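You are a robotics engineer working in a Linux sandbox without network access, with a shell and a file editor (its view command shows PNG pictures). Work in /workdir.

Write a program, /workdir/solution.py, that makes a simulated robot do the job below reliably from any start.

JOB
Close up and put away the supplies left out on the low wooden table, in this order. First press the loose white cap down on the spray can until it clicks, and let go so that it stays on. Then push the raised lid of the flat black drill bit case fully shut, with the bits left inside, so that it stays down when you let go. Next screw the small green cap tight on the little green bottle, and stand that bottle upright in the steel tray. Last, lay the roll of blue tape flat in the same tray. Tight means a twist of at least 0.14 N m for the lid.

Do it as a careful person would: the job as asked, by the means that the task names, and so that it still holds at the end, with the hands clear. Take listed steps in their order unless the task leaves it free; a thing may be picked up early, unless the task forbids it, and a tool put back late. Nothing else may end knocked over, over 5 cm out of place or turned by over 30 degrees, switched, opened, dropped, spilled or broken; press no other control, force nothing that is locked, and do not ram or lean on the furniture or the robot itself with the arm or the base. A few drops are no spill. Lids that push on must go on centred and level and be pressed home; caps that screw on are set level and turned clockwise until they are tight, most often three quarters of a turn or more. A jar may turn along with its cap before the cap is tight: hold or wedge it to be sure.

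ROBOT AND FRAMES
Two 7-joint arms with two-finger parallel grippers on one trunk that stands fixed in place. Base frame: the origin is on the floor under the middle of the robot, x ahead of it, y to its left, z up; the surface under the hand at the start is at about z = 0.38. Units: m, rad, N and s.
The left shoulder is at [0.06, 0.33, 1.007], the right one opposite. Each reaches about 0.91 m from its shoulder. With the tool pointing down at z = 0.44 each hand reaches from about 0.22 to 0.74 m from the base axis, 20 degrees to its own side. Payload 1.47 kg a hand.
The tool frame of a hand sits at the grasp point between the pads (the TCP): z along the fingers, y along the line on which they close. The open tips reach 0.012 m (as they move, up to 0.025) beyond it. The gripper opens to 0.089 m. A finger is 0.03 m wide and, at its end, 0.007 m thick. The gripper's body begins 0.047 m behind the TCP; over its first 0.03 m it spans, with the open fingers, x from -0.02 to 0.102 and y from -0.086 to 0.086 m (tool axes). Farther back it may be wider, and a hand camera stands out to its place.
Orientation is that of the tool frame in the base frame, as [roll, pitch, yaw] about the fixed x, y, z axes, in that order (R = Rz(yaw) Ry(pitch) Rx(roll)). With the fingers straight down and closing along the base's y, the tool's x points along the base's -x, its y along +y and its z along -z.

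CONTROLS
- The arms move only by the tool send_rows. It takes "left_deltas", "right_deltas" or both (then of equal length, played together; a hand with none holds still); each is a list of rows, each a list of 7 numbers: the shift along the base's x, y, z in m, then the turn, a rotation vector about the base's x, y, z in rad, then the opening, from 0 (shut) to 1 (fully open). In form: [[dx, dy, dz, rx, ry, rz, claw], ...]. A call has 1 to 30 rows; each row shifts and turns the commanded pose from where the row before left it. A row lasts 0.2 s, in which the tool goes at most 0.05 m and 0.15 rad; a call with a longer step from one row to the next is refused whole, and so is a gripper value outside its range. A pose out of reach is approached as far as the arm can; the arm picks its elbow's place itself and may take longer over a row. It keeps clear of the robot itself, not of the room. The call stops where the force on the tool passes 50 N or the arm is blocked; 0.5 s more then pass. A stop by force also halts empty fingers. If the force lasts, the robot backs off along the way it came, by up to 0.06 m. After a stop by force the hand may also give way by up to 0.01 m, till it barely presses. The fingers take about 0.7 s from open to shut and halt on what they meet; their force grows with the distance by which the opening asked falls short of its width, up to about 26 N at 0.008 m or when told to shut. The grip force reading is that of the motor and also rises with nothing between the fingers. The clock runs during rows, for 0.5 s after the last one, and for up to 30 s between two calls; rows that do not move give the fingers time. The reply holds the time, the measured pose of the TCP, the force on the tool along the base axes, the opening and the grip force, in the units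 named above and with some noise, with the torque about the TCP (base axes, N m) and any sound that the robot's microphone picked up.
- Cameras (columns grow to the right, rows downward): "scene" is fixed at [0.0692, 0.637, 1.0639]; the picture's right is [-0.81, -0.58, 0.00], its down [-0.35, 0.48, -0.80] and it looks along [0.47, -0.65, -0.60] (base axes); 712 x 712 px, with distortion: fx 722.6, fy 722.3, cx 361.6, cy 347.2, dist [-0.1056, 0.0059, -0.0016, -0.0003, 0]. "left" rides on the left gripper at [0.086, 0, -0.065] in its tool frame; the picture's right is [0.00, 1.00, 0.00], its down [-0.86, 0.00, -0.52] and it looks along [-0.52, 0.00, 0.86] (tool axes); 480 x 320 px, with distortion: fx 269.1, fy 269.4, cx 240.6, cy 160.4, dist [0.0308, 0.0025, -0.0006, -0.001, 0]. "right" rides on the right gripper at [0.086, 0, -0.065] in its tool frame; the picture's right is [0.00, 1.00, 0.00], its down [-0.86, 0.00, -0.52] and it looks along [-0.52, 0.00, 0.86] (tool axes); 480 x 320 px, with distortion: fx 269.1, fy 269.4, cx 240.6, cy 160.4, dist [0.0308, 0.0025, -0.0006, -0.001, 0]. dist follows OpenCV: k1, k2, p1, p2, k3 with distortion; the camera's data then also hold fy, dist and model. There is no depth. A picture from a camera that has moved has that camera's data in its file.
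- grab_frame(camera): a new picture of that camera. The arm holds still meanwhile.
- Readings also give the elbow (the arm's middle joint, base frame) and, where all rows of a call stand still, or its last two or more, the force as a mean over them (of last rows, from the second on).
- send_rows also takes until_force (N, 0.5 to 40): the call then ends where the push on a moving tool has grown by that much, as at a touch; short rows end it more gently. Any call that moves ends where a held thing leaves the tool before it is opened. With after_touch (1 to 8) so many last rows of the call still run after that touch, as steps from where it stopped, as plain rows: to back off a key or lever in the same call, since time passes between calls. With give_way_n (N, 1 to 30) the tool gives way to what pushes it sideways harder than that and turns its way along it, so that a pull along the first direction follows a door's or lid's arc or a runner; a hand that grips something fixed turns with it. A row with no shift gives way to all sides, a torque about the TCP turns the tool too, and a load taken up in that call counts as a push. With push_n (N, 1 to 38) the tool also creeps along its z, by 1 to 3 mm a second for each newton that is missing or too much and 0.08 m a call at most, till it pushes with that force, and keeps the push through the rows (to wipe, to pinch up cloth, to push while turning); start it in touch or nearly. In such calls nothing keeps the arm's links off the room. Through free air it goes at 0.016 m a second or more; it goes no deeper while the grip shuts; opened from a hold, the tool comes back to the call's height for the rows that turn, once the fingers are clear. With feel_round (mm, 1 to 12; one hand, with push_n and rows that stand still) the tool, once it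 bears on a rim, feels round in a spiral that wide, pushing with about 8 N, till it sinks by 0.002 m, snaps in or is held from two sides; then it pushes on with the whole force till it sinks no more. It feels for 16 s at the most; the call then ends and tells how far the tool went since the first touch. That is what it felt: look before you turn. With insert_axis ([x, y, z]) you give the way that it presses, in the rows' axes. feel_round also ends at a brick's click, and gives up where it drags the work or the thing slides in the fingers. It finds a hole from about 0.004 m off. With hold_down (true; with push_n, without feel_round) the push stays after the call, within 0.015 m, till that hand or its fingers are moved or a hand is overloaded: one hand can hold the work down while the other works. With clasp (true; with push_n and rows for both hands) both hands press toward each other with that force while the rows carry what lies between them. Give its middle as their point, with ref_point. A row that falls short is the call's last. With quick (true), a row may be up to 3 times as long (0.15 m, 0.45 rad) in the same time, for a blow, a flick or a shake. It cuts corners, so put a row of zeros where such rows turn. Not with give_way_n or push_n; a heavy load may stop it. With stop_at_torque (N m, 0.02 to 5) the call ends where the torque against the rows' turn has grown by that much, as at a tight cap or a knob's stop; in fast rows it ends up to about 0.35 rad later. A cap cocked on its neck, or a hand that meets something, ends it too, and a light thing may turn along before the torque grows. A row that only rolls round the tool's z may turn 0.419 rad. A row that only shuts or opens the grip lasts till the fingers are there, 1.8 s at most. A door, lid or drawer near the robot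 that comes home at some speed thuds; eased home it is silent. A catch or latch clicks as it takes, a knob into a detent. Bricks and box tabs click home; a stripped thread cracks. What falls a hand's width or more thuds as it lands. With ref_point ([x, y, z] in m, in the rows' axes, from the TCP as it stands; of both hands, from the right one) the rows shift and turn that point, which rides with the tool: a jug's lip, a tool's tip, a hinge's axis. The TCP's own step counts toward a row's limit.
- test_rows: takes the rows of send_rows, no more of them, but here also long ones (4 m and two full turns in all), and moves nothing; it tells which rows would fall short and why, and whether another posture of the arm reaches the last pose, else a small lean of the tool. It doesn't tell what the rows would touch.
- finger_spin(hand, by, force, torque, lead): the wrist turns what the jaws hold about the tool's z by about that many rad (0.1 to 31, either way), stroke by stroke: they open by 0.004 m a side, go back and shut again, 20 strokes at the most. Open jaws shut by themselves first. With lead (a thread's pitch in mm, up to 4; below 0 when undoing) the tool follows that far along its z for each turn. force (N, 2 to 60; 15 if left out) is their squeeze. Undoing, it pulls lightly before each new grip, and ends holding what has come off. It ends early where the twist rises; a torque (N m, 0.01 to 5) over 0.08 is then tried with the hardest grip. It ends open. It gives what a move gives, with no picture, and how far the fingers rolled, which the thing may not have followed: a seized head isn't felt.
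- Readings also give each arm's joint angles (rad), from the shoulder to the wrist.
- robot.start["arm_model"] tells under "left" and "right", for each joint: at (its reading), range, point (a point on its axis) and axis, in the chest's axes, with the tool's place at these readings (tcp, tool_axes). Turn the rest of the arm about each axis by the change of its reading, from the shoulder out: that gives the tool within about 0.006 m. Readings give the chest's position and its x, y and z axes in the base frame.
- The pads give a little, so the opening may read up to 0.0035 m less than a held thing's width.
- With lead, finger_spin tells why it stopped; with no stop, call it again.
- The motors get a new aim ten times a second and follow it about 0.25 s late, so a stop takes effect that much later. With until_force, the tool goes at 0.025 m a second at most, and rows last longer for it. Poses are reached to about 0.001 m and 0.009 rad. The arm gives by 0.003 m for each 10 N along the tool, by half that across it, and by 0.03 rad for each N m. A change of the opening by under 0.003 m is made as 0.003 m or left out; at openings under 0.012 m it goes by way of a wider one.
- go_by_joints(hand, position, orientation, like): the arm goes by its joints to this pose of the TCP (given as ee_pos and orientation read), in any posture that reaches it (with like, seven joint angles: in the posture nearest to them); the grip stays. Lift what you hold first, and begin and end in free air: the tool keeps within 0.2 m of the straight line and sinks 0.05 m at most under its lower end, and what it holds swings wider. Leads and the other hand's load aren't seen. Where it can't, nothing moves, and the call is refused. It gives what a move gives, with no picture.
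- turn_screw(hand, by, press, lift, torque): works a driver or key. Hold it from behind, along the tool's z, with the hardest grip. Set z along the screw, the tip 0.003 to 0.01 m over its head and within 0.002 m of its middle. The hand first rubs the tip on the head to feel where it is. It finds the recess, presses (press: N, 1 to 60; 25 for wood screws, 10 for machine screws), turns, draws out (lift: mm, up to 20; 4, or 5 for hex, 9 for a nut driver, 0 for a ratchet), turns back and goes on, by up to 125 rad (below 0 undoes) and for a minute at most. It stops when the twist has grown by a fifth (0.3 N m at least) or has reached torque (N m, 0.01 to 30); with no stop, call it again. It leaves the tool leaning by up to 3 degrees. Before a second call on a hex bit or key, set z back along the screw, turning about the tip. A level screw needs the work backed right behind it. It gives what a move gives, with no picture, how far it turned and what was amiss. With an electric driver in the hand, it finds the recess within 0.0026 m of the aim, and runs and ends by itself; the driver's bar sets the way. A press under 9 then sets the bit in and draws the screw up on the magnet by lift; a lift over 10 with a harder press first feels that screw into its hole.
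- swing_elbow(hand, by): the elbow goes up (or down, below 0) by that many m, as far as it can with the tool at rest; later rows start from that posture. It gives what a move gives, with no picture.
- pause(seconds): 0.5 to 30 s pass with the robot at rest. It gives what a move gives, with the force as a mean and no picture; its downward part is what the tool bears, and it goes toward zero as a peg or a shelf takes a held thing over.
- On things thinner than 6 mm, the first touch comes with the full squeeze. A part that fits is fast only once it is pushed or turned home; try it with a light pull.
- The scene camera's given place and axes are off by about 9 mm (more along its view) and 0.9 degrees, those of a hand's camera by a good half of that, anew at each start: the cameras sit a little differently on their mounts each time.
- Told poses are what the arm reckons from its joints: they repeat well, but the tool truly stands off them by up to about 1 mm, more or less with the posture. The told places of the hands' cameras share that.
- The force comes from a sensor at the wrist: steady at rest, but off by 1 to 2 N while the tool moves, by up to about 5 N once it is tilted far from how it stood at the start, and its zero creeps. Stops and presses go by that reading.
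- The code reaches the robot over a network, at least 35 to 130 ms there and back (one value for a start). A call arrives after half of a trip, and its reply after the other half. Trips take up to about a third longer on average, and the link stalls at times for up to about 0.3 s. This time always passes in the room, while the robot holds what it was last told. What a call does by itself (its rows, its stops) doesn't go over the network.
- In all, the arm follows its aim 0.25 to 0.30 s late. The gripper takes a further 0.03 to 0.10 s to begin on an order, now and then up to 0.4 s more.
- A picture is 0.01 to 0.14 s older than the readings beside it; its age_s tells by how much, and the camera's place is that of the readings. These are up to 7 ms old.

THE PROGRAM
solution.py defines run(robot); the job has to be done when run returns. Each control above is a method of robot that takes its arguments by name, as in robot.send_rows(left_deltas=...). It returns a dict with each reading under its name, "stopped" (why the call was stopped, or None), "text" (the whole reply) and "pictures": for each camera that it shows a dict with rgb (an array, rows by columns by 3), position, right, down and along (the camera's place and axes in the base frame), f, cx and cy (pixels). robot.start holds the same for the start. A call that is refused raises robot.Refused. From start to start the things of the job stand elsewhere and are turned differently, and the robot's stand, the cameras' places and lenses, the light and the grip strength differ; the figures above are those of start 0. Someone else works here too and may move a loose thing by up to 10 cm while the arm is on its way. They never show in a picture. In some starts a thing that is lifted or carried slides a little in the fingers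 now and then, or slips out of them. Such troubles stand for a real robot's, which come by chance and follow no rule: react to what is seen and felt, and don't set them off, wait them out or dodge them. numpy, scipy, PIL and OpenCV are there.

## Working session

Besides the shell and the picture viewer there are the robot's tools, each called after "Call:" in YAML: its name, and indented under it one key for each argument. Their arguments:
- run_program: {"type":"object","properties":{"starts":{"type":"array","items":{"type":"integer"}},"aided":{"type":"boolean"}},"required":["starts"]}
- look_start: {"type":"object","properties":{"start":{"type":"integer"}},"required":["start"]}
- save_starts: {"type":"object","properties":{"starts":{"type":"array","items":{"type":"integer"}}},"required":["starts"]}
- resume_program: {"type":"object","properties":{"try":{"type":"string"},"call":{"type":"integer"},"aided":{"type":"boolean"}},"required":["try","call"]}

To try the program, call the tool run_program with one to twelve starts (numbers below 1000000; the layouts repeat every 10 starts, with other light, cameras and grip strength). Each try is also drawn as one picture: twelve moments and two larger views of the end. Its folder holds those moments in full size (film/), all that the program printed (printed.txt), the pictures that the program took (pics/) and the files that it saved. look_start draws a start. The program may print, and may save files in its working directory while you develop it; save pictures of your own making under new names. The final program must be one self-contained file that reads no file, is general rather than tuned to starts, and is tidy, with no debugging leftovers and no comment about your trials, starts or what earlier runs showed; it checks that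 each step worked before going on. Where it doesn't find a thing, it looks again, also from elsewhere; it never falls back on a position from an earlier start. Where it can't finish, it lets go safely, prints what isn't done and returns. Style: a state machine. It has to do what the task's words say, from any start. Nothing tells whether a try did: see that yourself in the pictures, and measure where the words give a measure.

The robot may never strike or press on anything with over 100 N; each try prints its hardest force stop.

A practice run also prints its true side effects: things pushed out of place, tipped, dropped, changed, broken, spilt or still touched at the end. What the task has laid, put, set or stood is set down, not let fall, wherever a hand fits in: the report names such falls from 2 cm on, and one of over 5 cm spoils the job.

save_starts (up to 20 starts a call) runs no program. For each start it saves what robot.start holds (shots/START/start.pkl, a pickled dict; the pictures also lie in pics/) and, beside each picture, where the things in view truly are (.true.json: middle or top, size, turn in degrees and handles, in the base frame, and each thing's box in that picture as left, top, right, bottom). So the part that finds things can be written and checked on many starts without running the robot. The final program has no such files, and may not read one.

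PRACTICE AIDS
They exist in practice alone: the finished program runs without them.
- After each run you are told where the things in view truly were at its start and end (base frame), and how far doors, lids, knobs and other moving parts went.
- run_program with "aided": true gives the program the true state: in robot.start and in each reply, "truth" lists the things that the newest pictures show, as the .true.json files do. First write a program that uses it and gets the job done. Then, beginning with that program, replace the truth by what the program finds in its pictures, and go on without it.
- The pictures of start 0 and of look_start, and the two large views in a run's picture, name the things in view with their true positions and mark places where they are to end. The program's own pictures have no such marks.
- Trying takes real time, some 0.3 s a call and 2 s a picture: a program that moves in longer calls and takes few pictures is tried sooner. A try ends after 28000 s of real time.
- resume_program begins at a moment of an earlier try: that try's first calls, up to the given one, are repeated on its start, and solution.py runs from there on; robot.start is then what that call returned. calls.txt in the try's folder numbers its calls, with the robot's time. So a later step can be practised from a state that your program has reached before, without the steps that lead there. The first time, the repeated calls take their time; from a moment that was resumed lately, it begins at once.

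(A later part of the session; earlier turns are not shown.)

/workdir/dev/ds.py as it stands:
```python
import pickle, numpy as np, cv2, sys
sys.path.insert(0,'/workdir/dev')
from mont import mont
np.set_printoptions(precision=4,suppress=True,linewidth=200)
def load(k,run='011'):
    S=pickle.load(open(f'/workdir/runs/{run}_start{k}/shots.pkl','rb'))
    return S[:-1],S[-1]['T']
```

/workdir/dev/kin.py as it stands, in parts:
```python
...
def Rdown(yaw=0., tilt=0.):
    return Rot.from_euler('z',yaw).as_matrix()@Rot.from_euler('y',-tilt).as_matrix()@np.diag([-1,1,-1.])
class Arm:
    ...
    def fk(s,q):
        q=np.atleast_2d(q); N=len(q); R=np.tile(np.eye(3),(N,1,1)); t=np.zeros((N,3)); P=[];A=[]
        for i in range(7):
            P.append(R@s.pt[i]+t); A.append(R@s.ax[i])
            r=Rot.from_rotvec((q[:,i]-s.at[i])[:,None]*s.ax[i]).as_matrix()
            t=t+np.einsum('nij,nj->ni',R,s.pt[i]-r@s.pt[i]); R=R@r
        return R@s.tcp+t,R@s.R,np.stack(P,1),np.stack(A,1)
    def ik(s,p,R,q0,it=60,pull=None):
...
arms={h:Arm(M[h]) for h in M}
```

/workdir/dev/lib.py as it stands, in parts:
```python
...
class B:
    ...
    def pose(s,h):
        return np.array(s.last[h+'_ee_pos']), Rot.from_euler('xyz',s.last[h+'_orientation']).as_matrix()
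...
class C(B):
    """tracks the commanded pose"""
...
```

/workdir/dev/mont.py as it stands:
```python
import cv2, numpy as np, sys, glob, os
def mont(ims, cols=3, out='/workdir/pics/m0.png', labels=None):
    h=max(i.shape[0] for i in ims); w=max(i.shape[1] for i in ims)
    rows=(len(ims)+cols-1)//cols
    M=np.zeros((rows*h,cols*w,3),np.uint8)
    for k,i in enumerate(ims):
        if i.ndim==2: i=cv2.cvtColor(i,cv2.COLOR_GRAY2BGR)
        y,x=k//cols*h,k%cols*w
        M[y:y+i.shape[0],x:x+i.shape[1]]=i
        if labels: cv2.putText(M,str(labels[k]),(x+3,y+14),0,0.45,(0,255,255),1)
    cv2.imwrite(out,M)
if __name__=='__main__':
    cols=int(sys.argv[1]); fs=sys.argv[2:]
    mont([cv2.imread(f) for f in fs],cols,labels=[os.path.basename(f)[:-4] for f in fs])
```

```bash
cd /workdir/dev; cat > hold_map.py <<'E'
from kin import *
np.set_printoptions(precision=2,suppress=True,linewidth=220)
def seg(a,b,n): return a[:,None]+(b-a)[:,None]*np.linspace(0,1,n)[None,:,None]
def links(arm,q):
    x,R,P,A=arm.fk(q); z=R[:,:,2]
    f=P[:,4]-P[:,3]; ax=A[:,4]*np.sign((A[:,4]*f).sum(1))[:,None]
    S=[(seg(P[:,1],P[:,2],5),.06),(seg(P[:,2],P[:,3],2),.075),(seg(P[:,4]-.24*ax,P[:,4],6),.055),(seg(P[:,4],P[:,4],1),.075),(seg(P[:,4],x-.247*z,2),.05),(seg(x-.247*z,x-.1*z,5),.045)]
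    return np.concatenate([s for s,r in S],1),np.concatenate([[r]*s.shape[1] for s,r in S])
def margin(arm,q): return np.minimum(q-arm.lim[:,0],arm.lim[:,1]-q)
for holder,screwer in(('right','left'),('left','right')):
  sg=1 if holder=='right' else -1
  if sg<0: break
  for tilt in (0.96,1.08):
   for flip in (0,1):
    print(holder,'tilt',tilt,'flip',flip)
    heads=np.array([-0.6,-0.3,0,0.3,0.6,0.9,1.2,1.5]); print(' '*12,heads)
    for spot in((.35,-.1),(.42,-.18),(.45,-.08),(.52,-.1),(.4,.05),(.5,.05),(.6,0),(.4,.2),(.5,.2),(.62,.15),(.5,.3)):
        out=[]
        R=np.array([Rdown(h,tilt) for h in heads]); p=np.array([*spot,.455])-0.012*R[:,:,2]
        q0=np.tile([0.7,1.4,-0.3,1.8,-0.3,-1.2,-2.5] if not flip else [0.7,1.4,-.3,1.8,2.7,1.2,0.5],(len(heads),1))
        a=arms[holder]
        def pull(q):
            m=margin(a,q); g=np.clip(0.5-m,0,1)*np.sign(a.lim.mean(1)-q)*0.5; g[:,2]+=0.1*(-0.3-q[:,2]); return g
        q,e=a.ik(p,R,q0,100,pull)
        b=arms[screwer]; d=[]
        ms=[]
        for dy in(-.6,.6):
            Rs=np.array([Rdown(h+np.pi+dy,0) for h in heads]); rad=np.arctan2(spot[1]-.33,spot[0]-.06)
            q0=np.tile([-rad+.3,1.2,-.3,1.6,.3,.5,0],(len(heads),1)); q0[:,6]=heads+np.pi+dy-rad-np.pi
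            def pl(q):
                g=np.clip(0.5-margin(b,q),0,1)*np.sign(b.lim.mean(1)-q)*0.5; g[:,2]+=0.1*(-0.3-q[:,2]); return g
            qs,es=b.ik(np.tile([*spot,.526],(len(heads),1)),Rs,q0,100,pl)
            X,r=links(a,q); Y,s=links(b,qs)
            d.append((np.linalg.norm(X[:,:,None]-Y[:,None],axis=-1)-r[:,None]-s).min((1,2))); ms.append(np.where(es<1e-3,margin(b,qs).min(1),-1))
        d=np.min(d,0); ms=np.min(ms,0); m=margin(a,q)
        print(spot,' '.join('      --     ' if e[i]>1e-3 else '%.2f/J%d %.3f%s'%(m[i].min(),m[i].argmin()+1,d[i],' ' if ms[i]>.1 else '!') for i in range(len(heads))))
E
python3 hold_map.py
```

```text
right tilt 0.96 flip 0
             [-0.6 -0.3  0.   0.3  0.6  0.9  1.2  1.5]
(0.35, -0.1)       --      0.12/J7 0.012  0.26/J2 0.046  0.19/J2 0.026  0.07/J2 0.031  0.03/J6 -0.035        --            --     
(0.42, -0.18) 0.02/J7 -0.050  0.26/J2 -0.001  0.22/J2 -0.038  0.11/J2 -0.030  0.07/J2 -0.049  0.03/J6 -0.031  0.00/J7 0.015        --     
(0.45, -0.08)       --            --      0.24/J2 0.051  0.23/J2 0.016  0.17/J2 0.004  0.13/J2 0.005  0.14/J2 0.031  0.13/J7 0.051 
(0.52, -0.1)       --            --      0.23/J2 0.047  0.22/J2 0.025  0.18/J2 0.029  0.15/J2 0.042  0.13/J2 0.051        --     
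(0.4, 0.05)       --            --            --      0.21/J2 0.051  0.23/J2 0.051  0.19/J2 0.043  0.16/J2 0.044  0.14/J2 0.051 
(0.5, 0.05)       --            --            --      0.16/J2 0.051  0.20/J2 0.051  0.17/J2 0.051  0.13/J2 0.051        --     
(0.6, 0)       --            --            --      0.13/J2 0.051  0.15/J2 0.051  0.10/J2 0.051        --            --     
(0.4, 0.2)       --            --            --            --      0.05/J2 0.051  0.15/J2 0.051  0.13/J2 0.051        --     
(0.5, 0.2)       --            --            --      0.31/J2 0.010        --      0.02/J2 0.051        --            --     
(0.62, 0.15)       --            --            --            --            --            --            --            --     
(0.5, 0.3)       --            --            --            --            --            --            --            --     
right tilt 0.96 flip 1
             [-0.6 -0.3  0.   0.3  0.6  0.9  1.2  1.5]
(0.35, -0.1)       --            --      0.00/J2 0.051  0.22/J2 0.051  0.37/J5 0.051  0.42/J5 0.048  0.49/J5 -0.005  0.61/J2 -0.002 
(0.42, -0.18)       --            --      0.19/J2 0.051  0.33/J5 0.051  0.39/J5 0.051  0.48/J5 0.006  0.61/J2 -0.001  0.61/J2 0.012 
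(0.45, -0.08)       --            --      0.06/J2 0.051  0.15/J5 0.051  0.28/J5 0.051  0.40/J5 0.037  0.57/J5 0.008  0.61/J2 0.028 
(0.52, -0.1)       --            --      0.01/J5 0.051  0.10/J5 0.051  0.24/J5 0.051  0.45/J5 0.024  0.60/J2 0.025  0.55/J2 0.040 
(0.4, 0.05)       --            --            --      0.00/J5 0.051  0.08/J5 0.051  0.21/J5 0.051  0.41/J5 0.041  0.61/J2 0.025 
(0.5, 0.05)       --            --            --            --      0.01/J5 0.051  0.25/J5 0.034  0.49/J5 0.026  0.52/J2 0.038 
(0.6, 0)       --            --            --            --      0.07/J5 0.034  0.43/J5 0.038  0.47/J2 0.051  0.37/J2 0.051 
(0.4, 0.2)       --            --            --            --            --            --      0.27/J5 0.048  0.50/J2 0.051 
(0.5, 0.2)       --            --            --            --            --            --      0.38/J2 0.029  0.32/J2 0.051 
(0.62, 0.15)       --            --            --            --            --            --            --            --     
(0.5, 0.3)       --            --            --            --            --            --            --            --     
right tilt 1.08 flip 0
             [-0.6 -0.3  0.   0.3  0.6  0.9  1.2  1.5]
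(0.35, -0.1)       --      0.03/J7 0.015  0.15/J2 0.064  0.08/J2 0.063        --            --            --            --     
(0.42, -0.18)       --      0.15/J2 0.022  0.10/J2 0.001        --            --            --            --      0.04/J2 0.064 
(0.45, -0.08)       --            --      0.12/J2 0.064  0.11/J2 0.043  0.06/J2 0.026  0.03/J2 0.020  0.05/J2 0.056  0.01/J2 0.064 
(0.52, -0.1)       --            --      0.10/J2 0.064  0.11/J2 0.047  0.07/J2 0.045  0.05/J2 0.064  0.01/J2 0.064        --     
(0.4, 0.05)       --            --            --      0.09/J2 0.064  0.11/J2 0.064  0.08/J2 0.063  0.05/J2 0.064  0.04/J2 0.064 
(0.5, 0.05)       --            --            --      0.01/J2 0.064  0.07/J2 0.064  0.05/J2 0.064        --            --     
(0.6, 0)       --            --            --            --      0.01/J2 0.064        --            --            --     
(0.4, 0.2)       --            --            --            --            --      0.01/J2 0.064        --            --     
(0.5, 0.2)       --            --            --            --            --            --            --            --     
(0.62, 0.15)       --            --            --            --            --            --            --            --     
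(0.5, 0.3)       --            --            --            --            --            --            --            --     
right tilt 1.08 flip 1
             [-0.6 -0.3  0.   0.3  0.6  0.9  1.2  1.5]
(0.35, -0.1)       --            --            --      0.20/J2 0.064  0.41/J5 0.064  0.45/J5 0.049  0.50/J5 -0.006  0.53/J2 0.007 
(0.42, -0.18)       --            --      0.19/J2 0.064  0.38/J5 0.064  0.44/J5 0.062  0.49/J5 0.006  0.53/J2 0.007  0.54/J2 0.028 
(0.45, -0.08)       --            --      0.06/J2 0.064  0.23/J5 0.064  0.36/J5 0.064  0.43/J5 0.049  0.55/J2 0.015  0.54/J2 0.042 
(0.52, -0.1)       --            --      0.09/J5 0.064  0.20/J5 0.064  0.34/J5 0.064  0.46/J5 0.040  0.53/J2 0.037  0.49/J2 0.059 
(0.4, 0.05)       --            --            --      0.08/J5 0.064  0.18/J5 0.064  0.32/J5 0.064  0.43/J5 0.058  0.55/J2 0.038 
(0.5, 0.05)       --            --            --      0.02/J5 0.064  0.14/J5 0.064  0.32/J5 0.064  0.48/J5 0.043  0.47/J2 0.059 
(0.6, 0)       --            --            --      0.00/J5 0.064  0.19/J5 0.064  0.43/J5 0.063  0.42/J2 0.064  0.30/J2 0.064 
(0.4, 0.2)       --            --            --            --            --      0.08/J5 0.064  0.32/J5 0.064  0.46/J2 0.064 
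(0.5, 0.2)       --            --            --            --            --      0.12/J5 0.054  0.36/J2 0.058  0.27/J2 0.064 
(0.62, 0.15)       --            --            --            --            --            --            --            --     
(0.5, 0.3)       --            --            --            --            --            --            --            --     
```

```bash
cd /workdir; cat > solution.py <<'E'
import sys; sys.path.insert(0,'/workdir/dev')
from lib import *
def rows_of(p0,R0,way):
    out=[]
    for p,R in way:
        out.append(list(np.array(p)-p0)+list(Rot.from_matrix(R@R0.T).as_rotvec())); p0,R0=np.array(p),R
    return out
def run(robot):
    b=C(robot); L=b.pose('left'); Rr=b.pose('right'); res={}
    for tilt in (0.87,0.96):
      for x in (0.34,0.40,0.46,0.52,0.58):
        for y in (-0.18,-0.10,-0.02,0.06,0.14):
          line=''
          for h in (-0.3,0,0.3,0.6,0.9,1.2,1.5):
            R=Rdown(h,tilt); c=np.array([x,y,0.449]); p=c-0.012*R[:,2]
            H=np.array([np.cos(h),np.sin(h),0])
            rw=[(p-0.03*H+[0,0,0.2],Rdown(h,0.4)),(p-0.03*H+[0,0,0.08],Rdown(h,tilt-0.1)),(p-0.02*H+[0,0,0.01],R),(p,R)]; rw+=[rw[-1]]*5
            Y=h+np.pi; top=np.array([x,y,0.5235])
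            lw=[L]*4+[([0.45,0.22,0.66],Rdown(Y/2)),([x,y,0.62],Rdown(Y)),(top,Rdown(Y)),(top,Rdown(Y+0.4)),(top,Rdown(Y-0.4))]
            rr=[r+[0.8 if i<3 else 0.5] for i,r in enumerate(rows_of(*Rr,rw))]; lr=[r+[0.42] for r in rows_of(*L,lw)]
            try:
                t=robot.test_rows(left_deltas=[[float(v) for v in r] for r in lr],right_deltas=[[float(v) for v in r] for r in rr])['text']
            except robot.Refused as e: t='REFUSED '+str(e)
            res[(tilt,x,y,h)]=t
    pickle.dump(res,open('res.pkl','wb'))
E
```

```text
(no output)
```

Call:
run_program:
  starts: [0]

```text
start 0: the program ran to its end; ended at 44 s after 350 calls; force stops 0; side effects: none; picture: runs/012_start0/film.png
truly, at the start (base frame, m): spray can middle [0.383, -0.396, 0.469], turned 67.0 degrees; drill bit case lid middle [0.545, 0.01, 0.428], turned to 100.0 degrees (shut 0.0, open 120.0); empty oil bottle middle [0.7, 0.169, 0.444], turned -156.0 degrees; bolt dish top [0.311, 0.009, 0.384], turned -5.0 degrees; insulating tape middle [0.409, 0.137, 0.389], turned -175.0 degrees; lid middle [0.28, -0.17, 0.406], turned -90.0 degrees; lid middle [0.57, 0.25, 0.388], turned -90.0 degrees; parts tray middle [0.311, 0.009, 0.392], turned -5.0 degrees; job sheet middle [0.556, 0.136, 0.381], its own corners [[0.511, 0.214, 0.38], [0.466, 0.119, 0.381], [0.6, 0.057, 0.38], [0.645, 0.152, 0.38]], 100% lying open
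truly, at the end (base frame, m): spray can middle [0.383, -0.396, 0.469], turned 67.0 degrees; drill bit case lid middle [0.545, 0.01, 0.428], turned to 100.0 degrees (shut 0.0, open 120.0); empty oil bottle middle [0.7, 0.169, 0.444], turned -156.0 degrees; bolt dish top [0.311, 0.009, 0.384], turned -5.0 degrees; insulating tape middle [0.409, 0.137, 0.389], turned -175.0 degrees; lid middle [0.28, -0.17, 0.406], turned -90.0 degrees; lid middle [0.57, 0.25, 0.388], turned -90.0 degrees; parts tray middle [0.311, 0.009, 0.392], turned -5.0 degrees; job sheet middle [0.556, 0.136, 0.381], its own corners [[0.511, 0.214, 0.38], [0.466, 0.119, 0.381], [0.6, 0.057, 0.38], [0.645, 0.152, 0.38]], 100% lying open
truly, parts that move: drill bit case lid turns from 0 (shut) to 120 (open) degrees: 100 at the start, 100 to 100 on the way, 100 at the end
```

```bash
cd /workdir; python3 -c "
import pickle,re,collections
r=pickle.load(open('runs/012_start0/res.pkl','rb'))
seen=collections.Counter(re.sub(r'[-\d.]+','#',t)[:230] for t in r.values())
for t,c in seen.most_common(6): print(c,repr(t))
print(r[(0.96,0.34,-0.18,0.9)])
print(r[(0.87,0.46,-0.10,0.9)])
"
```

```text
168 'every row is in reach'
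39 "right hand would fall short: row #, #, #, #, #, #, #, # (row #: the arm would meet the robot's body; short by # m and # rad; another posture of the arm reaches the last pose)"
20 'left hand would fall short: row #, #, #, # (row #: the arm would meet the other arm; short by # m and # rad; another posture of the arm reaches the last pose)'
18 'right hand would fall short: row #, #, #, #, #, #, #, #, # (row #: joint # at its end (# is at the shoulder); short by # m and # rad; another posture of the arm reaches the last pose)'
13 'left hand would fall short: row # (row #: the arm would meet the other arm; short by # m and # rad; another posture of the arm reaches the last pose)\nright hand would fall short: row #, #, #, #, #, # (row #: the arm would meet the'
9 'left hand would fall short: row #, #, # (row #: the arm is stretched; short by # m and # rad; no clear posture reaches the last pose from here; it does with the tool turned by [#, #, #] rad about the base axes)'
right hand would fall short: row 2, 3, 4, 5, 6, 7, 8, 9 (row 2: the arm would meet the robot's body; short by 0.03 m and 0.122 rad; another posture of the arm reaches the last pose)
every row is in reach
```

```bash
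cd /workdir; cat > dev/showhold.py <<'E'
import pickle,re,sys
r=pickle.load(open(sys.argv[1],'rb'))
def code(t):
    if 'every row' in t: return 'ok'
    o=''
    for l in t.split('\n'):
        m=re.match(r'(left|right) hand would fall short: row ([\d, ]+)\(row \d+: ([^;]*)',l)
        if m:
            why=m.group(3); w='body' if 'body' in why else 'arm' if 'other arm' in why else 'str' if 'stretch' in why else 'J'+''.join(re.findall(r'\d',why.split('(')[0]))
            o+=m.group(1)[0].upper()+''.join(re.findall(r'\d+',m.group(2)))[:9]+w+' '
    return o.strip()
ks=sorted({k[:3] for k in r}); hs=sorted({k[3] for k in r})
print(' '*20,*['%-15s'%h for h in hs])
for k in ks: print('%-20s'%str(k),*['%-15s'%code(r[k+(h,)])[:15] for h in hs])
E
python3 dev/showhold.py runs/012_start0/res.pkl
```

```text
                     -0.3            0               0.3             0.6             0.9             1.2             1.5            
(0.87, 0.34, -0.18)  R234567body     R23456body      R23456789body   R23456789body   R23456789body   ok              ok             
(0.87, 0.34, -0.1)   R234567body     L7arm R234567bo R234567body     R23456789J5     R23456789body   R456789J25      ok             
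(0.87, 0.34, -0.02)  L7arm R234567bo L7arm R234567bo R23456789body   R23456789body   R23456789body   ok              ok             
(0.87, 0.34, 0.06)   L7arm R234567bo L7arm R234567bo R234567body     R2345678body    R3456789body    ok              ok             
(0.87, 0.34, 0.14)   R23456body      L7body R234567b L7body R234567b R23456789body   ok              ok              ok             
(0.87, 0.4, -0.18)   R23456789body   R23456789body   L6789arm R23bod R23456789body   L6789arm        ok              R1J7           
(0.87, 0.4, -0.1)    R234body        R23456789body   R23456789body   ok              ok              ok              ok             
(0.87, 0.4, -0.02)   R23body         R23456789body   R23456789body   R3body          ok              ok              ok             
(0.87, 0.4, 0.06)    R23body         R23456789body   R23456789body   ok              ok              ok              ok             
(0.87, 0.4, 0.14)    R23body         R23456body      R23456789body   ok              ok              ok              ok             
(0.87, 0.46, -0.18)  L6789arm        L67arm          ok              ok              ok              ok              R12J7          
(0.87, 0.46, -0.1)   ok              ok              ok              ok              ok              ok              R12J7          
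(0.87, 0.46, -0.02)  ok              ok              ok              ok              ok              ok              R12J7          
(0.87, 0.46, 0.06)   ok              ok              ok              ok              ok              ok              R12J7          
(0.87, 0.46, 0.14)   ok              ok              ok              ok              ok              ok              R12456789J7    
(0.87, 0.52, -0.18)  L6789arm        L789str         L789str         L789str         L789str         L789str R12J7   L789str R123456
(0.87, 0.52, -0.1)   L6789arm        ok              ok              ok              ok              R2J7            R123456789J7   
(0.87, 0.52, -0.02)  L6789arm        ok              ok              ok              ok              ok              R123456789J7   
(0.87, 0.52, 0.06)   L6789arm        L6789arm        ok              ok              ok              ok              R123456789J7   
(0.87, 0.52, 0.14)   L6789arm        L6789arm        L6789arm        ok              ok              ok              R123456789J7   
(0.87, 0.58, -0.18)  L6789str        L6789str        L6789str        L6789str        L6789str        L6789str R12345 L6789str R12345
(0.87, 0.58, -0.1)   L6789arm        ok              ok              ok              ok              R123J7          R123456789J7   
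(0.87, 0.58, -0.02)  L6789arm        L6789arm        ok              ok              ok              R12456789J7     R123456789J7   
(0.87, 0.58, 0.06)   L6789arm        L6789arm        ok              ok              ok              R3456789str     R123456789J7   
(0.87, 0.58, 0.14)   L56arm R3456789 L6789arm        L6789arm        ok              ok              R3456789J7      R123456789J7   
(0.96, 0.34, -0.18)  R234567body     L89arm R2345678 R23456789body   R23456789body   R23456789body   ok              ok             
(0.96, 0.34, -0.1)   R234567body     L7arm R234567bo R23456body      R23456789body   R23456789body   R3456789J25     ok             
(0.96, 0.34, -0.02)  L7arm R234567bo L7arm R234567bo L7arm R234567bo R23456789body   R23456789body   ok              R456789J27     
(0.96, 0.34, 0.06)   L7arm R234567bo L7arm R234567bo L7arm R234567bo R2345678body    R23456789body   ok              ok             
(0.96, 0.34, 0.14)   R23456body      L7body R234567b L7arm R234567bo R234567body     R23456789body   ok              ok             
(0.96, 0.4, -0.18)   R23456789body   R23456789body   R23456789body   R23456789body   R3456789J25     ok              R1J7           
(0.96, 0.4, -0.1)    R23456789body   R23456789body   R23456789body   R3456body       ok              ok              ok             
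(0.96, 0.4, -0.02)   R23456789body   R234567body     R23456789body   R23456789body   ok              ok              ok             
(0.96, 0.4, 0.06)    R23456789body   R23456789body   R23456789body   ok              ok              ok              ok             
(0.96, 0.4, 0.14)    R234567body     R234567body     R23456789body   ok              ok              ok              ok             
(0.96, 0.46, -0.18)  L67arm          L6789arm        ok              ok              ok              ok              R123J7         
(0.96, 0.46, -0.1)   ok              ok              ok              ok              ok              ok              R12J7          
(0.96, 0.46, -0.02)  ok              ok              ok              ok              ok              ok              R12J7          
(0.96, 0.46, 0.06)   ok              ok              ok              ok              ok              ok              R12J7          
(0.96, 0.46, 0.14)   ok              ok              ok              ok              ok              ok              R123456789J7   
(0.96, 0.52, -0.18)  L789str         L789str         L789str         L789str         L789str         L789str R12J7   L789str R123456
(0.96, 0.52, -0.1)   ok              ok              ok              ok              ok              R2J7            R123456789J7   
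(0.96, 0.52, -0.02)  ok              ok              ok              ok              ok              ok              R123456789J7   
(0.96, 0.52, 0.06)   ok              ok              ok              ok              ok              ok              R123456789J7   
(0.96, 0.52, 0.14)   ok              ok              ok              ok              ok              R456789J2       R123456789J7   
(0.96, 0.58, -0.18)  L6789arm        L6789str        L6789str        L6789str        L6789str        L6789str R12345 L6789str R12345
(0.96, 0.58, -0.1)   L6789arm        ok              ok              ok              ok              R123456789J7    R123456789J7   
(0.96, 0.58, -0.02)  L6789arm        ok              ok              ok              ok              R12456789J7     R123456789J7   
(0.96, 0.58, 0.06)   L6789arm        L6789arm        ok              ok              ok              R3456789J2      R123456789J7   
(0.96, 0.58, 0.14)   R3456789J2      ok              ok              R456789J27      R456789J2       R3456789str     R123456789J7   
```

```bash
cd /workdir; grep -n -i "heard\|stopped\|sank" runs/003_start5/printed.txt runs/009_start5/printed.txt runs/010_start5/printed.txt | cut -c1-420 | head -20; python3 -c "
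import sys; sys.path.insert(0,'dev')
from ds import *
for k in range(10):
    S,T=load(k); tr=T['parts tray']; a=np.radians(tr['yaw']); R=np.array([[np.cos(a),np.sin(a)],[-np.sin(a),np.cos(a)]])
    B={}
    for s in S:
        for t in s['truth']:
            if t['name']=='box bolt':
                p=R@(np.array(t['centre'][:2])-tr['centre'][:2]); B[round(p[0],2)]=(p.round(3).tolist(),t['centre'][2],(t['yaw']-tr['yaw'])%360,t['tilt'],t['foot_top_z'])
    print(k,list(B.values()))
"; ls runs/010_start5 runs/010_start5/film | head -30
```

```text
runs/003_start5/printed.txt:13:shift r t 17.2 [0.5966, -0.0234, 0.5675] [-3.142, 0.002, 2.714] F [-0.4, 0.2, 0.1] T [0.01, 0.0, 0.0] o 0.0659 21.2 ["stopped in row 14 (right hand): the force on the tool changed by as much as was asked; the commanded pose now lies on the row's line, as far along as the tool got"]
runs/003_start5/printed.txt:19:shift r t 21.1 [0.5982, -0.0226, 0.5665] [-3.142, 0.002, 2.714] F [-3.6, -1.4, 11.8] T [-0.12, 0.15, -0.01] o 0.0659 21.0 ['heard: snap']
runs/003_start5/printed.txt:53:shift l t 46.8 [0.5105, 0.0804, 0.43] [3.14, 0.005, 3.14] F [0.0, 0.0, 0.6] T [-0.01, 0.0, 0.0] o 0.0 14.5 ['heard: thud', "stopped in row 7 (left hand): the force on the tool changed by as much as was asked; the commanded pose now lies on the row's line, as far along as the tool got"]
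runs/009_start5/printed.txt:4:shift l t 109.2 [0.4402, -0.09, 0.5363] [3.14, -0.003, 1.464] F [-0.2, 0.4, 0.3] T [-0.04, -0.03, 0.0] o 0.0273 20.5 ["stopped in row 6 (left hand): the force on the tool changed by as much as was asked; the commanded pose now lies on the row's line, as far along as the tool got"]
runs/009_start5/printed.txt:5:## touch rel 81.0 byaw 104.0 z [0.508, 0.524] tcp 0.5363 Fz 0.3 Tz 0.0 holderTz 0.07 ["stopped in row 6 (left hand): the force on the tool changed by as much as was asked; the commanded pose now lies on the row's line, as far along as the tool got"]
runs/010_start5/printed.txt:4:shift l t 109.0 [0.4417, -0.0903, 0.5363] [-3.138, -0.004, 1.461] F [-0.1, 0.1, 0.5] T [-0.03, -0.04, 0.0] o 0.0273 20.6 ["stopped in row 6 (left hand): the force on the tool changed by as much as was asked; the commanded pose now lies on the row's line, as far along as the tool got"]
runs/010_start5/printed.txt:5:## touch rel 81.0 byaw 104.0 z [0.508, 0.524] tcp [0.4417, -0.0903, 0.5363] 1.461 Fz 0.5 Tz 0.0 hTz 0.06 ['stopped in row 6 (left hand): the force on the tool changed ']
runs/010_start5/printed.txt:6:shift l t 119.1 [0.4406, -0.0877, 0.5269] [-3.138, 0.004, 1.456] F [0.0, -0.4, 0.3] T [0.0, 0.0, 0.0] o 0.0273 21.0 ['left_mean force: [-0.73, -0.1, 7.13]', 'right_mean force: [0.6, -0.02, 0.57]', 'the left tool went since the first touch: [-0.0014, 0.0029, -0.0093]', 'stopped in row 2 (left hand): it sank and bears again, or is held from two sides; the commanded pose is now the measured
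runs/010_start5/printed.txt:30:stopped in row 2 (left hand): it sank and bears again, or is held from two sides; the commanded pose is now the measured one
runs/010_start5/printed.txt:31:## felt rel 81.0 byaw 104.0 z [0.498, 0.515] tcp [0.4406, -0.0877, 0.5269] 1.456 Fz 0.3 Tz 0.0 hTz 0.06 ['stopped in row 2 (left hand): it sank and bears again, or is']
runs/010_start5/printed.txt:56:shift l t 152.2 [0.4399, -0.0894, 0.525] [-3.138, -0.003, 0.74] F [-0.7, 0.3, 0.0] T [-0.01, -0.08, -0.09] o 0.0273 20.8 ['stopped in row 9 (left hand): the torque grew by the amount asked; the commanded pose is now the measured one']
runs/010_start5/printed.txt:57:## 3 rel 193.0 byaw 104.0 z [0.496, 0.512] tcp [0.4399, -0.0894, 0.525] 0.74 Fz 0.0 Tz -0.09 hTz 0.16 ['stopped in row 9 (left hand): the torque grew by the amount ']
0 [([0.009, 0.041], 0.39, 325.0, 74, [0.379, 0.401]), ([-0.041, 0.039], 0.39, 36.0, 74, [0.379, 0.401])]
1 [([-0.04, 0.041], 0.39, 325.0, 74, [0.379, 0.401]), ([0.009, 0.041], 0.39, 325.0, 74, [0.379, 0.401])]
2 [([-0.04, 0.041], 0.39, 324.0, 74, [0.379, 0.401]), ([0.01, 0.042], 0.39, 325.0, 74, [0.379, 0.401])]
3 [([0.01, 0.041], 0.39, 325.0, 74, [0.379, 0.401]), ([-0.04, 0.041], 0.39, 325.0, 74, [0.379, 0.401])]
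4 [([0.009, 0.041], 0.39, 325.0, 74, [0.379, 0.401]), ([-0.041, 0.042], 0.39, 325.0, 74, [0.379, 0.401])]
5 [([-0.041, 0.04], 0.39, 325.0, 74, [0.379, 0.401]), ([0.009, 0.042], 0.39, 325.0, 74, [0.379, 0.401])]
6 [([0.009, 0.041], 0.39, 325.0, 74, [0.379, 0.401]), ([-0.041, 0.041], 0.39, 325.0, 74, [0.379, 0.401])]
7 [([-0.041, 0.041], 0.39, 325.0, 74, [0.379, 0.401]), ([0.01, 0.041], 0.39, 325.0, 74, [0.379, 0.401])]
8 [([-0.04, 0.042], 0.39, 325.0, 74, [0.379, 0.401]), ([0.009, 0.041], 0.39, 325.0, 74, [0.379, 0.401])]
9 [([0.009, 0.041], 0.39, 325.0, 74, [0.379, 0.401]), ([-0.04, 0.041], 0.39, 325.0, 74, [0.379, 0.401])]
runs/010_start5:
calls.txt
film
film.png
pics
printed.txt
shots.pkl
solution.py

runs/010_start5/film:
00_106s.png
01_106s.png
02_119s.png
03_119s.png
04_126s.png
05_135s.png
06_145s.png
07_152s.png
08_161s.png
09_161s.png
10_169s.png
11_173s.png
```

```bash
mkdir -p /workdir/dev/parts; cd /workdir/dev/parts; cat > a_head.py <<'E'
"""Closes up the supplies on the low table and puts them away, as a state machine.

A hand's pose is [x, y, z, yaw, tilt]: yaw is the heading that points away from the hand's
camera, and tilt swings the fingers from straight down toward that heading. The fingers
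always close along a level line, so a thing that is held stays upright at any yaw.
"""
import enum
import itertools
from dataclasses import dataclass, field

import cv2
import numpy as np
from scipy.spatial.transform import Rotation

TABLE = 0.38
UP = np.array([0.0, 0.0, 1.0])
FULL = 0.0888
SHOULDER = {'left': np.array([0.06, 0.33, 1.007]), 'right': np.array([0.06, -0.33, 1.007])}
OUTWARD = {'left': 1.0, 'right': -1.0}

CAN, WHITE_CAP, CASE = 'spray can', 'white cap', 'drill bit case'
BOTTLE, GREEN_CAP, TAPE, TRAY = 'bottle', 'green cap', 'tape', 'tray'
RADIUS = {CAN: 0.033, WHITE_CAP: 0.033, BOTTLE: 0.022, GREEN_CAP: 0.014, TAPE: 0.031}
HEIGHT = {CAN: 0.179, WHITE_CAP: 0.051, BOTTLE: 0.128, GREEN_CAP: 0.016, TAPE: 0.019}
CAP_SEAT = {CAN: 0.147, BOTTLE: 0.118}
CASE_SIZE = (0.028, 0.06, 0.02)
TRAY_FLOOR, TRAY_RIM = (0.071, 0.046, 0.004), (0.08, 0.055, 0.025)


class Setback(Exception):
    """A step did not work out; the job goes on from a fresh look."""


@dataclass
class Thing:
    """Where a thing is: the middle of its foot, its turn, and the way its own top points."""
    name: str
    at: np.ndarray
    yaw: float = 0.0
    axis: np.ndarray = field(default_factory=UP.copy)
    lid: float = 0.0
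    closed: bool = False


def unit(v):
    return v / (np.linalg.norm(v, axis=-1, keepdims=True) + 1e-12)


def wrap(angle):
    return (angle + np.pi) % (2 * np.pi) - np.pi


def heading(yaw):
    return np.stack([np.cos(yaw), np.sin(yaw), np.zeros_like(yaw)], -1)


def turned(yaw):
    return Rotation.from_euler('z', yaw).as_matrix()


def apart(a, b):
    return np.linalg.norm(np.asarray(a)[..., :2] - np.asarray(b)[..., :2], axis=-1)


def grid(*values):
    return np.array(list(itertools.product(*values)), float)


def pose_of(point, yaw, tilt):
    yaw, tilt, _ = np.broadcast_arrays(yaw, tilt, np.asarray(point)[..., 0])
    return np.concatenate([np.broadcast_to(point, yaw.shape + (3,)), yaw[..., None], tilt[..., None]], -1)


def moved(pose, shift=(0, 0, 0), up=0.0, yaw=0.0, tilt=0.0):
    return pose + pose_of(np.asarray(shift) + up * UP, yaw, tilt)


def tool_axes(pose):
    ahead, tilt = heading(pose[..., 3]), pose[..., 4, None]
    x = -np.cos(tilt) * ahead - np.sin(tilt) * UP
    z = np.sin(tilt) * ahead - np.cos(tilt) * UP
    return np.stack([x, np.cross(z, x), z], -1)


def tip_length(width):
    """How far the fingertips reach past the TCP at this opening."""
    return np.sqrt(0.055 ** 2 - (width / 2 - 0.0089) ** 2) - 0.030
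E
cat > c_motion.py <<'E'


# ---------------------------------------------------------------- room and reach

def hand_spheres(width):
    """The hand as spheres [x, y, z, radius] in its tool frame."""
    tip, pad = tip_length(width), width / 2
    half = [(x, pad + 0.0035, tip - z, 0.004) for x in (-0.011, 0, 0.011) for z in (0.004, 0.013, 0.022)]
    half += [(x, pad + 0.007, tip - z, 0.008) for x in (-0.007, 0.007) for z in (0.034, 0.047)]
    knuckle = 0.043 + 0.35 * width
    half += [(0, (pad + knuckle) / 2, tip - 0.056, 0.014), (0, knuckle, tip - 0.064, 0.015),
             (0, 0.036, -0.068, 0.023), (0, 0.022, -0.098, 0.036), (-0.039, 0.005, -0.093, 0.019)]
    middle = [(0, 0, -0.069, 0.023), (-0.039, 0, -0.108, 0.021), (0.095, 0, -0.078, 0.028),
              (0.06, 0, -0.105, 0.014)] + [(0, 0, -z, 0.048) for z in (0.14, 0.18, 0.22, 0.26)]
    half = np.array(half)
    return np.concatenate([half, half * [1, -1, 1, 1], middle])


def wrist_centre(side, poses):
    along = tool_axes(poses)[..., 2]
    on_axis = poses[..., :3] - 0.247 * along
    inward = SHOULDER[side] - on_axis
    return on_axis + 0.076 * unit(inward - along * np.sum(inward * along, -1, keepdims=True))


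def bearing(side, points):
    """The heading from a shoulder to these points."""
    way = np.asarray(points)[..., :3] - SHOULDER[side]
    return np.arctan2(way[..., 1], way[..., 0])


def reach_cost(side, poses):
    """Grows as the arm nears its full stretch; infinite beyond it or beyond the wrist's turn."""
    spare = 0.642 - np.linalg.norm(wrist_centre(side, poses) - SHOULDER[side], axis=-1)
    twist = OUTWARD[side] * (poses[..., 3] - bearing(side, poses))
    cost = 0.012 / (np.clip(spare, 0, 0.07) + 0.006) + 0.8 * np.clip(-twist, 0, None)
    return np.where((spare > 0) & (twist > -0.65) & (twist < 6.0), cost, np.inf)


@dataclass
class Block:
    """An upright box with rounded corners; with a wall thickness, only its sides."""
    middle: np.ndarray
    half: tuple
    yaw: float = 0.0
    corner: float = 0.0
    wall: float = 0.0

    def distance(self, points):
        q = np.abs((points - self.middle) @ turned(self.yaw)) - self.half
        x, y, z = q[..., 0] + self.corner, q[..., 1] + self.corner, q[..., 2]
        side = np.hypot(np.maximum(x, 0), np.maximum(y, 0)) + np.minimum(np.maximum(x, y), 0) - self.corner
        if self.wall:
            side = np.abs(side + self.wall / 2) - self.wall / 2
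        return np.hypot(np.maximum(side, 0), np.maximum(z, 0)) + np.minimum(np.maximum(side, z), 0)


def post(at, radius, height):
    return Block(at + UP * height / 2, (radius, radius, height / 2), corner=radius)


def blocks_of(thing):
    name, at = thing.name, thing.at
    if name == TRAY:
        x, y, z = TRAY_RIM
        return [Block(at + UP * z / 2, (x, y, z / 2), thing.yaw, 0.02, x - TRAY_FLOOR[0])]
    if name == CASE:
        x, y, z = CASE_SIZE
        swing = -np.cos(thing.lid) * heading(thing.yaw) + np.sin(thing.lid) * UP
        hinge = at + x * heading(thing.yaw) + z * UP
        lid = [Block(hinge + swing * part, (0.007, y, 0.007), thing.yaw) for part in (0.015, 0.035, 0.055)]
        return [Block(at + UP * 0.013, (x, y, 0.013), thing.yaw)] + lid * (thing.lid > 0.2)
    if name == BOTTLE:
        return [post(at, RADIUS[name], 0.095), post(at, RADIUS[GREEN_CAP], 0.134 if thing.closed else HEIGHT[name])]
    return [post(at, RADIUS[name], CAP_SEAT[CAN] + HEIGHT[WHITE_CAP] if thing.closed else HEIGHT[name])]


@dataclass
class Load:
    """A thing in a hand: its foot lies `drop` under the TCP."""
    name: str
    width: float
    drop: float

    def spheres(self):
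        rim = (RADIUS[self.name] - 0.003) * heading(np.arange(12) * np.pi / 6)
        levels = np.linspace(0.003, min(HEIGHT[self.name], 0.09) - 0.003, 3) - self.drop
        points = np.concatenate([rim + UP * level for level in levels] + [[UP * levels[0]]])
        return np.column_stack([points, np.full(len(points), 0.003)])


class Room:
    """What is known to stand where, and how far a hand would keep from it."""

    def __init__(self):
        self.things = {}
        self.wall = None
        self.bolts = []
        self.footprints = []

    def blocks(self, skip=()):
        found = [Block(np.array([0.0, 0.0, 0.71]), (0.15, 0.46, 0.03))]
        if self.wall:
            yaw, offset = self.wall
            found.append(Block(heading(yaw) * (offset + 0.5), (0.5, 3.0, 3.0), yaw))
        for name, thing in self.things.items():
            if name not in skip:
                found += blocks_of(thing)
        if TRAY in self.things:
            tray = self.things[TRAY]
            found += [post(tray.at + turned(tray.yaw) @ bolt, 0.011, 0.02) for bolt in self.bolts]
        return found

    def gaps(self, side, poses, width, skip=(), load=None):
        """For each pose, the gap that hand, wrist and load leave to each block."""
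        hand = hand_spheres(width)
        points = [poses[..., None, :3] + np.einsum('...ij,kj->...ki', tool_axes(poses), hand[:, :3])]
        wrist = wrist_centre(side, poses)
        bulge = wrist + 0.05 * heading(bearing(side, wrist) + OUTWARD[side] * np.pi / 2)
        points.append(np.stack([wrist, bulge], -2))
        radii = [hand[:, 3], [0.055, 0.05]]
        if load:
            spheres = load.spheres()
            points.append(poses[..., None, :3] + spheres[:, :3])
            radii.append(spheres[:, 3])
            skip = (*skip, load.name)
        points, radii = np.concatenate(points, -2), np.concatenate(radii)
        return np.stack([(block.distance(points) - radii).min(-1) for block in self.blocks(skip)], -1)

    def cost(self, side, paths, width, skip=(), load=None):
        """How cramped each path (an array of poses) is; infinite where it cannot be taken."""
        cost = reach_cost(side, paths).max(-1)
        able = np.isfinite(cost)
        gaps = self.gaps(side, paths[able], width, skip, load).min(-2)
        cramp = 0.02 / (np.clip(gaps, 0, 0.06) + 0.002) - 0.02 / 0.062
        cost[able] += np.where(gaps > 0.0005, cramp, np.inf).sum(-1)
        return cost

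    def spots(self, spacing):
        """Places that are surely on the table: they lie between places where things have stood."""
        hull = cv2.convexHull(np.array(self.footprints, np.float32)[:, :2] * 1000)
        low, high = hull.min((0, 1)) / 1000, hull.max((0, 1)) / 1000
        places = grid(np.arange(low[0], high[0], spacing), np.arange(low[1], high[1], spacing), [TABLE])
        return places[[cv2.pointPolygonTest(hull, (x * 1000, y * 1000), False) >= 0 for x, y, _ in places]]

    def free_radius(self, places, skip=()):
        """How far the nearest thing is from each place on the table."""
        blocks = [Block(b.middle, b.half, b.yaw, b.corner) for b in self.blocks(skip)]
        return np.min([block.distance(places + UP * 0.01) for block in blocks], 0)

    def in_tray(self, name):
        thing, tray = self.things[name], self.things[TRAY]
        inside = np.abs((thing.at - tray.at) @ turned(tray.yaw))[:2] < np.subtract(TRAY_RIM[:2], RADIUS[name] / 2)
        return bool(inside.all())


def sampled(path, spacing=0.02):
    """Poses all along the straight legs of a path."""
    poses = [path[0]]
    for a, b in zip(path, path[1:]):
        steps = int(max(np.linalg.norm((b - a)[:3]), 0.12 * np.abs(b - a)[3:].max()) / spacing) + 1
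        poses += list(np.linspace(a, b, steps + 1)[1:])
    return np.array(poses)


# ---------------------------------------------------------------- arms

class Link:
    """The robot, with its latest readings."""

    def __init__(self, robot):
        self.robot = robot
        self.reply = robot.start

    def call(self, control, **arguments):
        try:
            self.reply = getattr(self.robot, control)(**arguments)
        except self.robot.Refused as refusal:
            raise Setback(f'{control} was refused: {refusal}') from refusal
        trace(self, control, arguments)  #DEV
        return self.reply

    def fits(self, rows):
        """Whether the arms could follow these rows (by side) from where they are."""
        length = max(map(len, rows.values()))
        deltas = {f'{side}_deltas': own + [[0.0] * 6 + own[-1][6:]] * (length - len(own)) for side, own in rows.items()}
        try:
            text = self.robot.test_rows(**deltas)['text']
        except self.robot.Refused as refusal:
            print('      test refused', refusal)  #DEV
            return False
        if 'fall short' in text: print('      test:', text[:170].replace('\n', ' | '))  #DEV
        return 'fall short' not in text


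class Arm:
    def __init__(self, link, side):
        self.link, self.side = link, side
        self.yaw = 0.0
        self.width = FULL
        self.load = None
        self.home, self.home_joints = self.pose, self.read('joint angles')

    def read(self, name):
        return np.array(self.link.reply[f'{self.side}_{name}'], float)

    @property
    def axes(self):
        return Rotation.from_euler('xyz', self.read('orientation')).as_matrix()

    @property
    def pose(self):
        axes = self.axes
        self.yaw += wrap(np.arctan2(-axes[0, 1], axes[1, 1]) - self.yaw)
        tilt = np.arctan2(axes[:, 2] @ heading(self.yaw), -axes[2, 2])
        return pose_of(self.read('ee_pos'), self.yaw, tilt)

    @property
    def span(self):
        """The opening that the fingers have, or are about to have."""
        return self.load.width if self.load else self.width

    def rows(self, path, step=0.04, turn=0.12):
        """The rows that lead from the measured pose through the poses of a path."""
        last, point, axes, rows = self.pose, self.read('ee_pos'), self.axes, []
        for goal in path:
            change = goal - last
            steps = int(max(np.linalg.norm(change[:3]) / step, np.hypot(*change[3:]) / turn)) + 1
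            for pose in np.linspace(last, goal, steps + 1)[1:]:
                spin = Rotation.from_matrix(tool_axes(pose) @ axes.T).as_rotvec()
                rows.append([*(pose[:3] - point).tolist(), *spin.tolist(), self.width / FULL])
                point, axes = pose[:3], tool_axes(pose)
            last = goal
        return rows

    def trial_rows(self, path):
        return self.rows(path, step=0.3, turn=1.2)

    def send(self, rows, **options):
        """Plays the rows. Returns whether one of the options' stops ended them early."""
        for first in range(0, len(rows), 22):
            reply = self.link.call('send_rows', **{f'{self.side}_deltas': rows[first:first + 22]}, **options)
            self.yaw = self.pose[3]
            if self.load and self.read('opening') < 0.6 * self.load.width:
                name, self.load = self.load.name, None
                raise Setback(f'the {name} slipped from the fingers')
            if 'out of reach' in reply['text']:
                raise Setback(f'the {self.side} arm fell short')
            if reply['stopped']:
                if not options:
                    raise Setback(f'the {self.side} arm was stopped: {reply["stopped"]}')
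                return True
        return False

    def go(self, *path, step=0.04):
        """Moves along the legs of a path, coming to rest at each corner."""
        for goal in path:
            if np.abs(goal - self.pose).max() > 0.0003:
                self.send(self.rows([goal], 0.025 if self.load else step))

    def settle(self, goal):
        for _ in range(3):
            error = np.abs(goal - self.pose)
            if error[:3].max() < 0.0004 and error[3:].max() < 0.01:
                break
            self.send(self.rows([goal], 0.02))

    def feel(self, *path, force=3.5):
        """Moves slowly along a path. Returns whether something was touched on the way."""
        return self.send(self.rows(path, 0.005), until_force=force)

    def nudge(self, shift=(0, 0, 0), yaw=0.0, steps=1, **options):
        """Changes the commanded pose, whatever holds the tool back from it."""
        row = [*np.divide(shift, steps).tolist(), 0.0, 0.0, yaw / steps, self.width / FULL]
        return self.send([row] * steps, **options)

    def grip(self, width):
        self.load, self.width = None, float(min(width, FULL))
        self.nudge()
        return float(self.read('opening'))

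    def straighten(self):
        """Brings a wrist that has folded the wrong way back to the posture it started in."""
        joints = self.read('joint angles')
        if abs(joints[4]) > 1.6 or joints[5] < -0.3:
            self.link.call('go_by_joints', hand=self.side, position=self.read('ee_pos').tolist(),
                           orientation=self.read('orientation').tolist(), like=self.home_joints.tolist())
E
cat > z_dev.py <<'E'


STD=('time','left_ee','left_ori','left_con','left_tor','left_ope','left_fin','left_joint ','left_elb','right_ee','right_ori','right_con','right_tor','right_ope','right_fin','right_joint ','right_elb','chest','left joints','right joints')
np.set_printoptions(precision=4, suppress=True, linewidth=200)
def trace(link, control, a):
    l = link.reply; h = a.get('hand') or ('left' if 'left_deltas' in a else 'right')
    extra = [x[:110] for x in l['text'].split('\n') if not x.startswith(STD)]
    R = Rotation.from_euler('xyz', l[h+'_orientation']).as_matrix()
    print('   ', h[0], l['time'], l[h+'_ee_pos'], 'yaw %.2f tilt %.2f' % (np.arctan2(-R[0,1], R[1,1]), np.arccos(-R[2,2])), 'F', l[h+'_contact_force'], 'Tz', l[h+'_torque'][2], 'o', l[h+'_opening'], 'q', np.round(l[h+'_joint angles'], 1).tolist(), *extra)
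E
```

```text
(no output)
```

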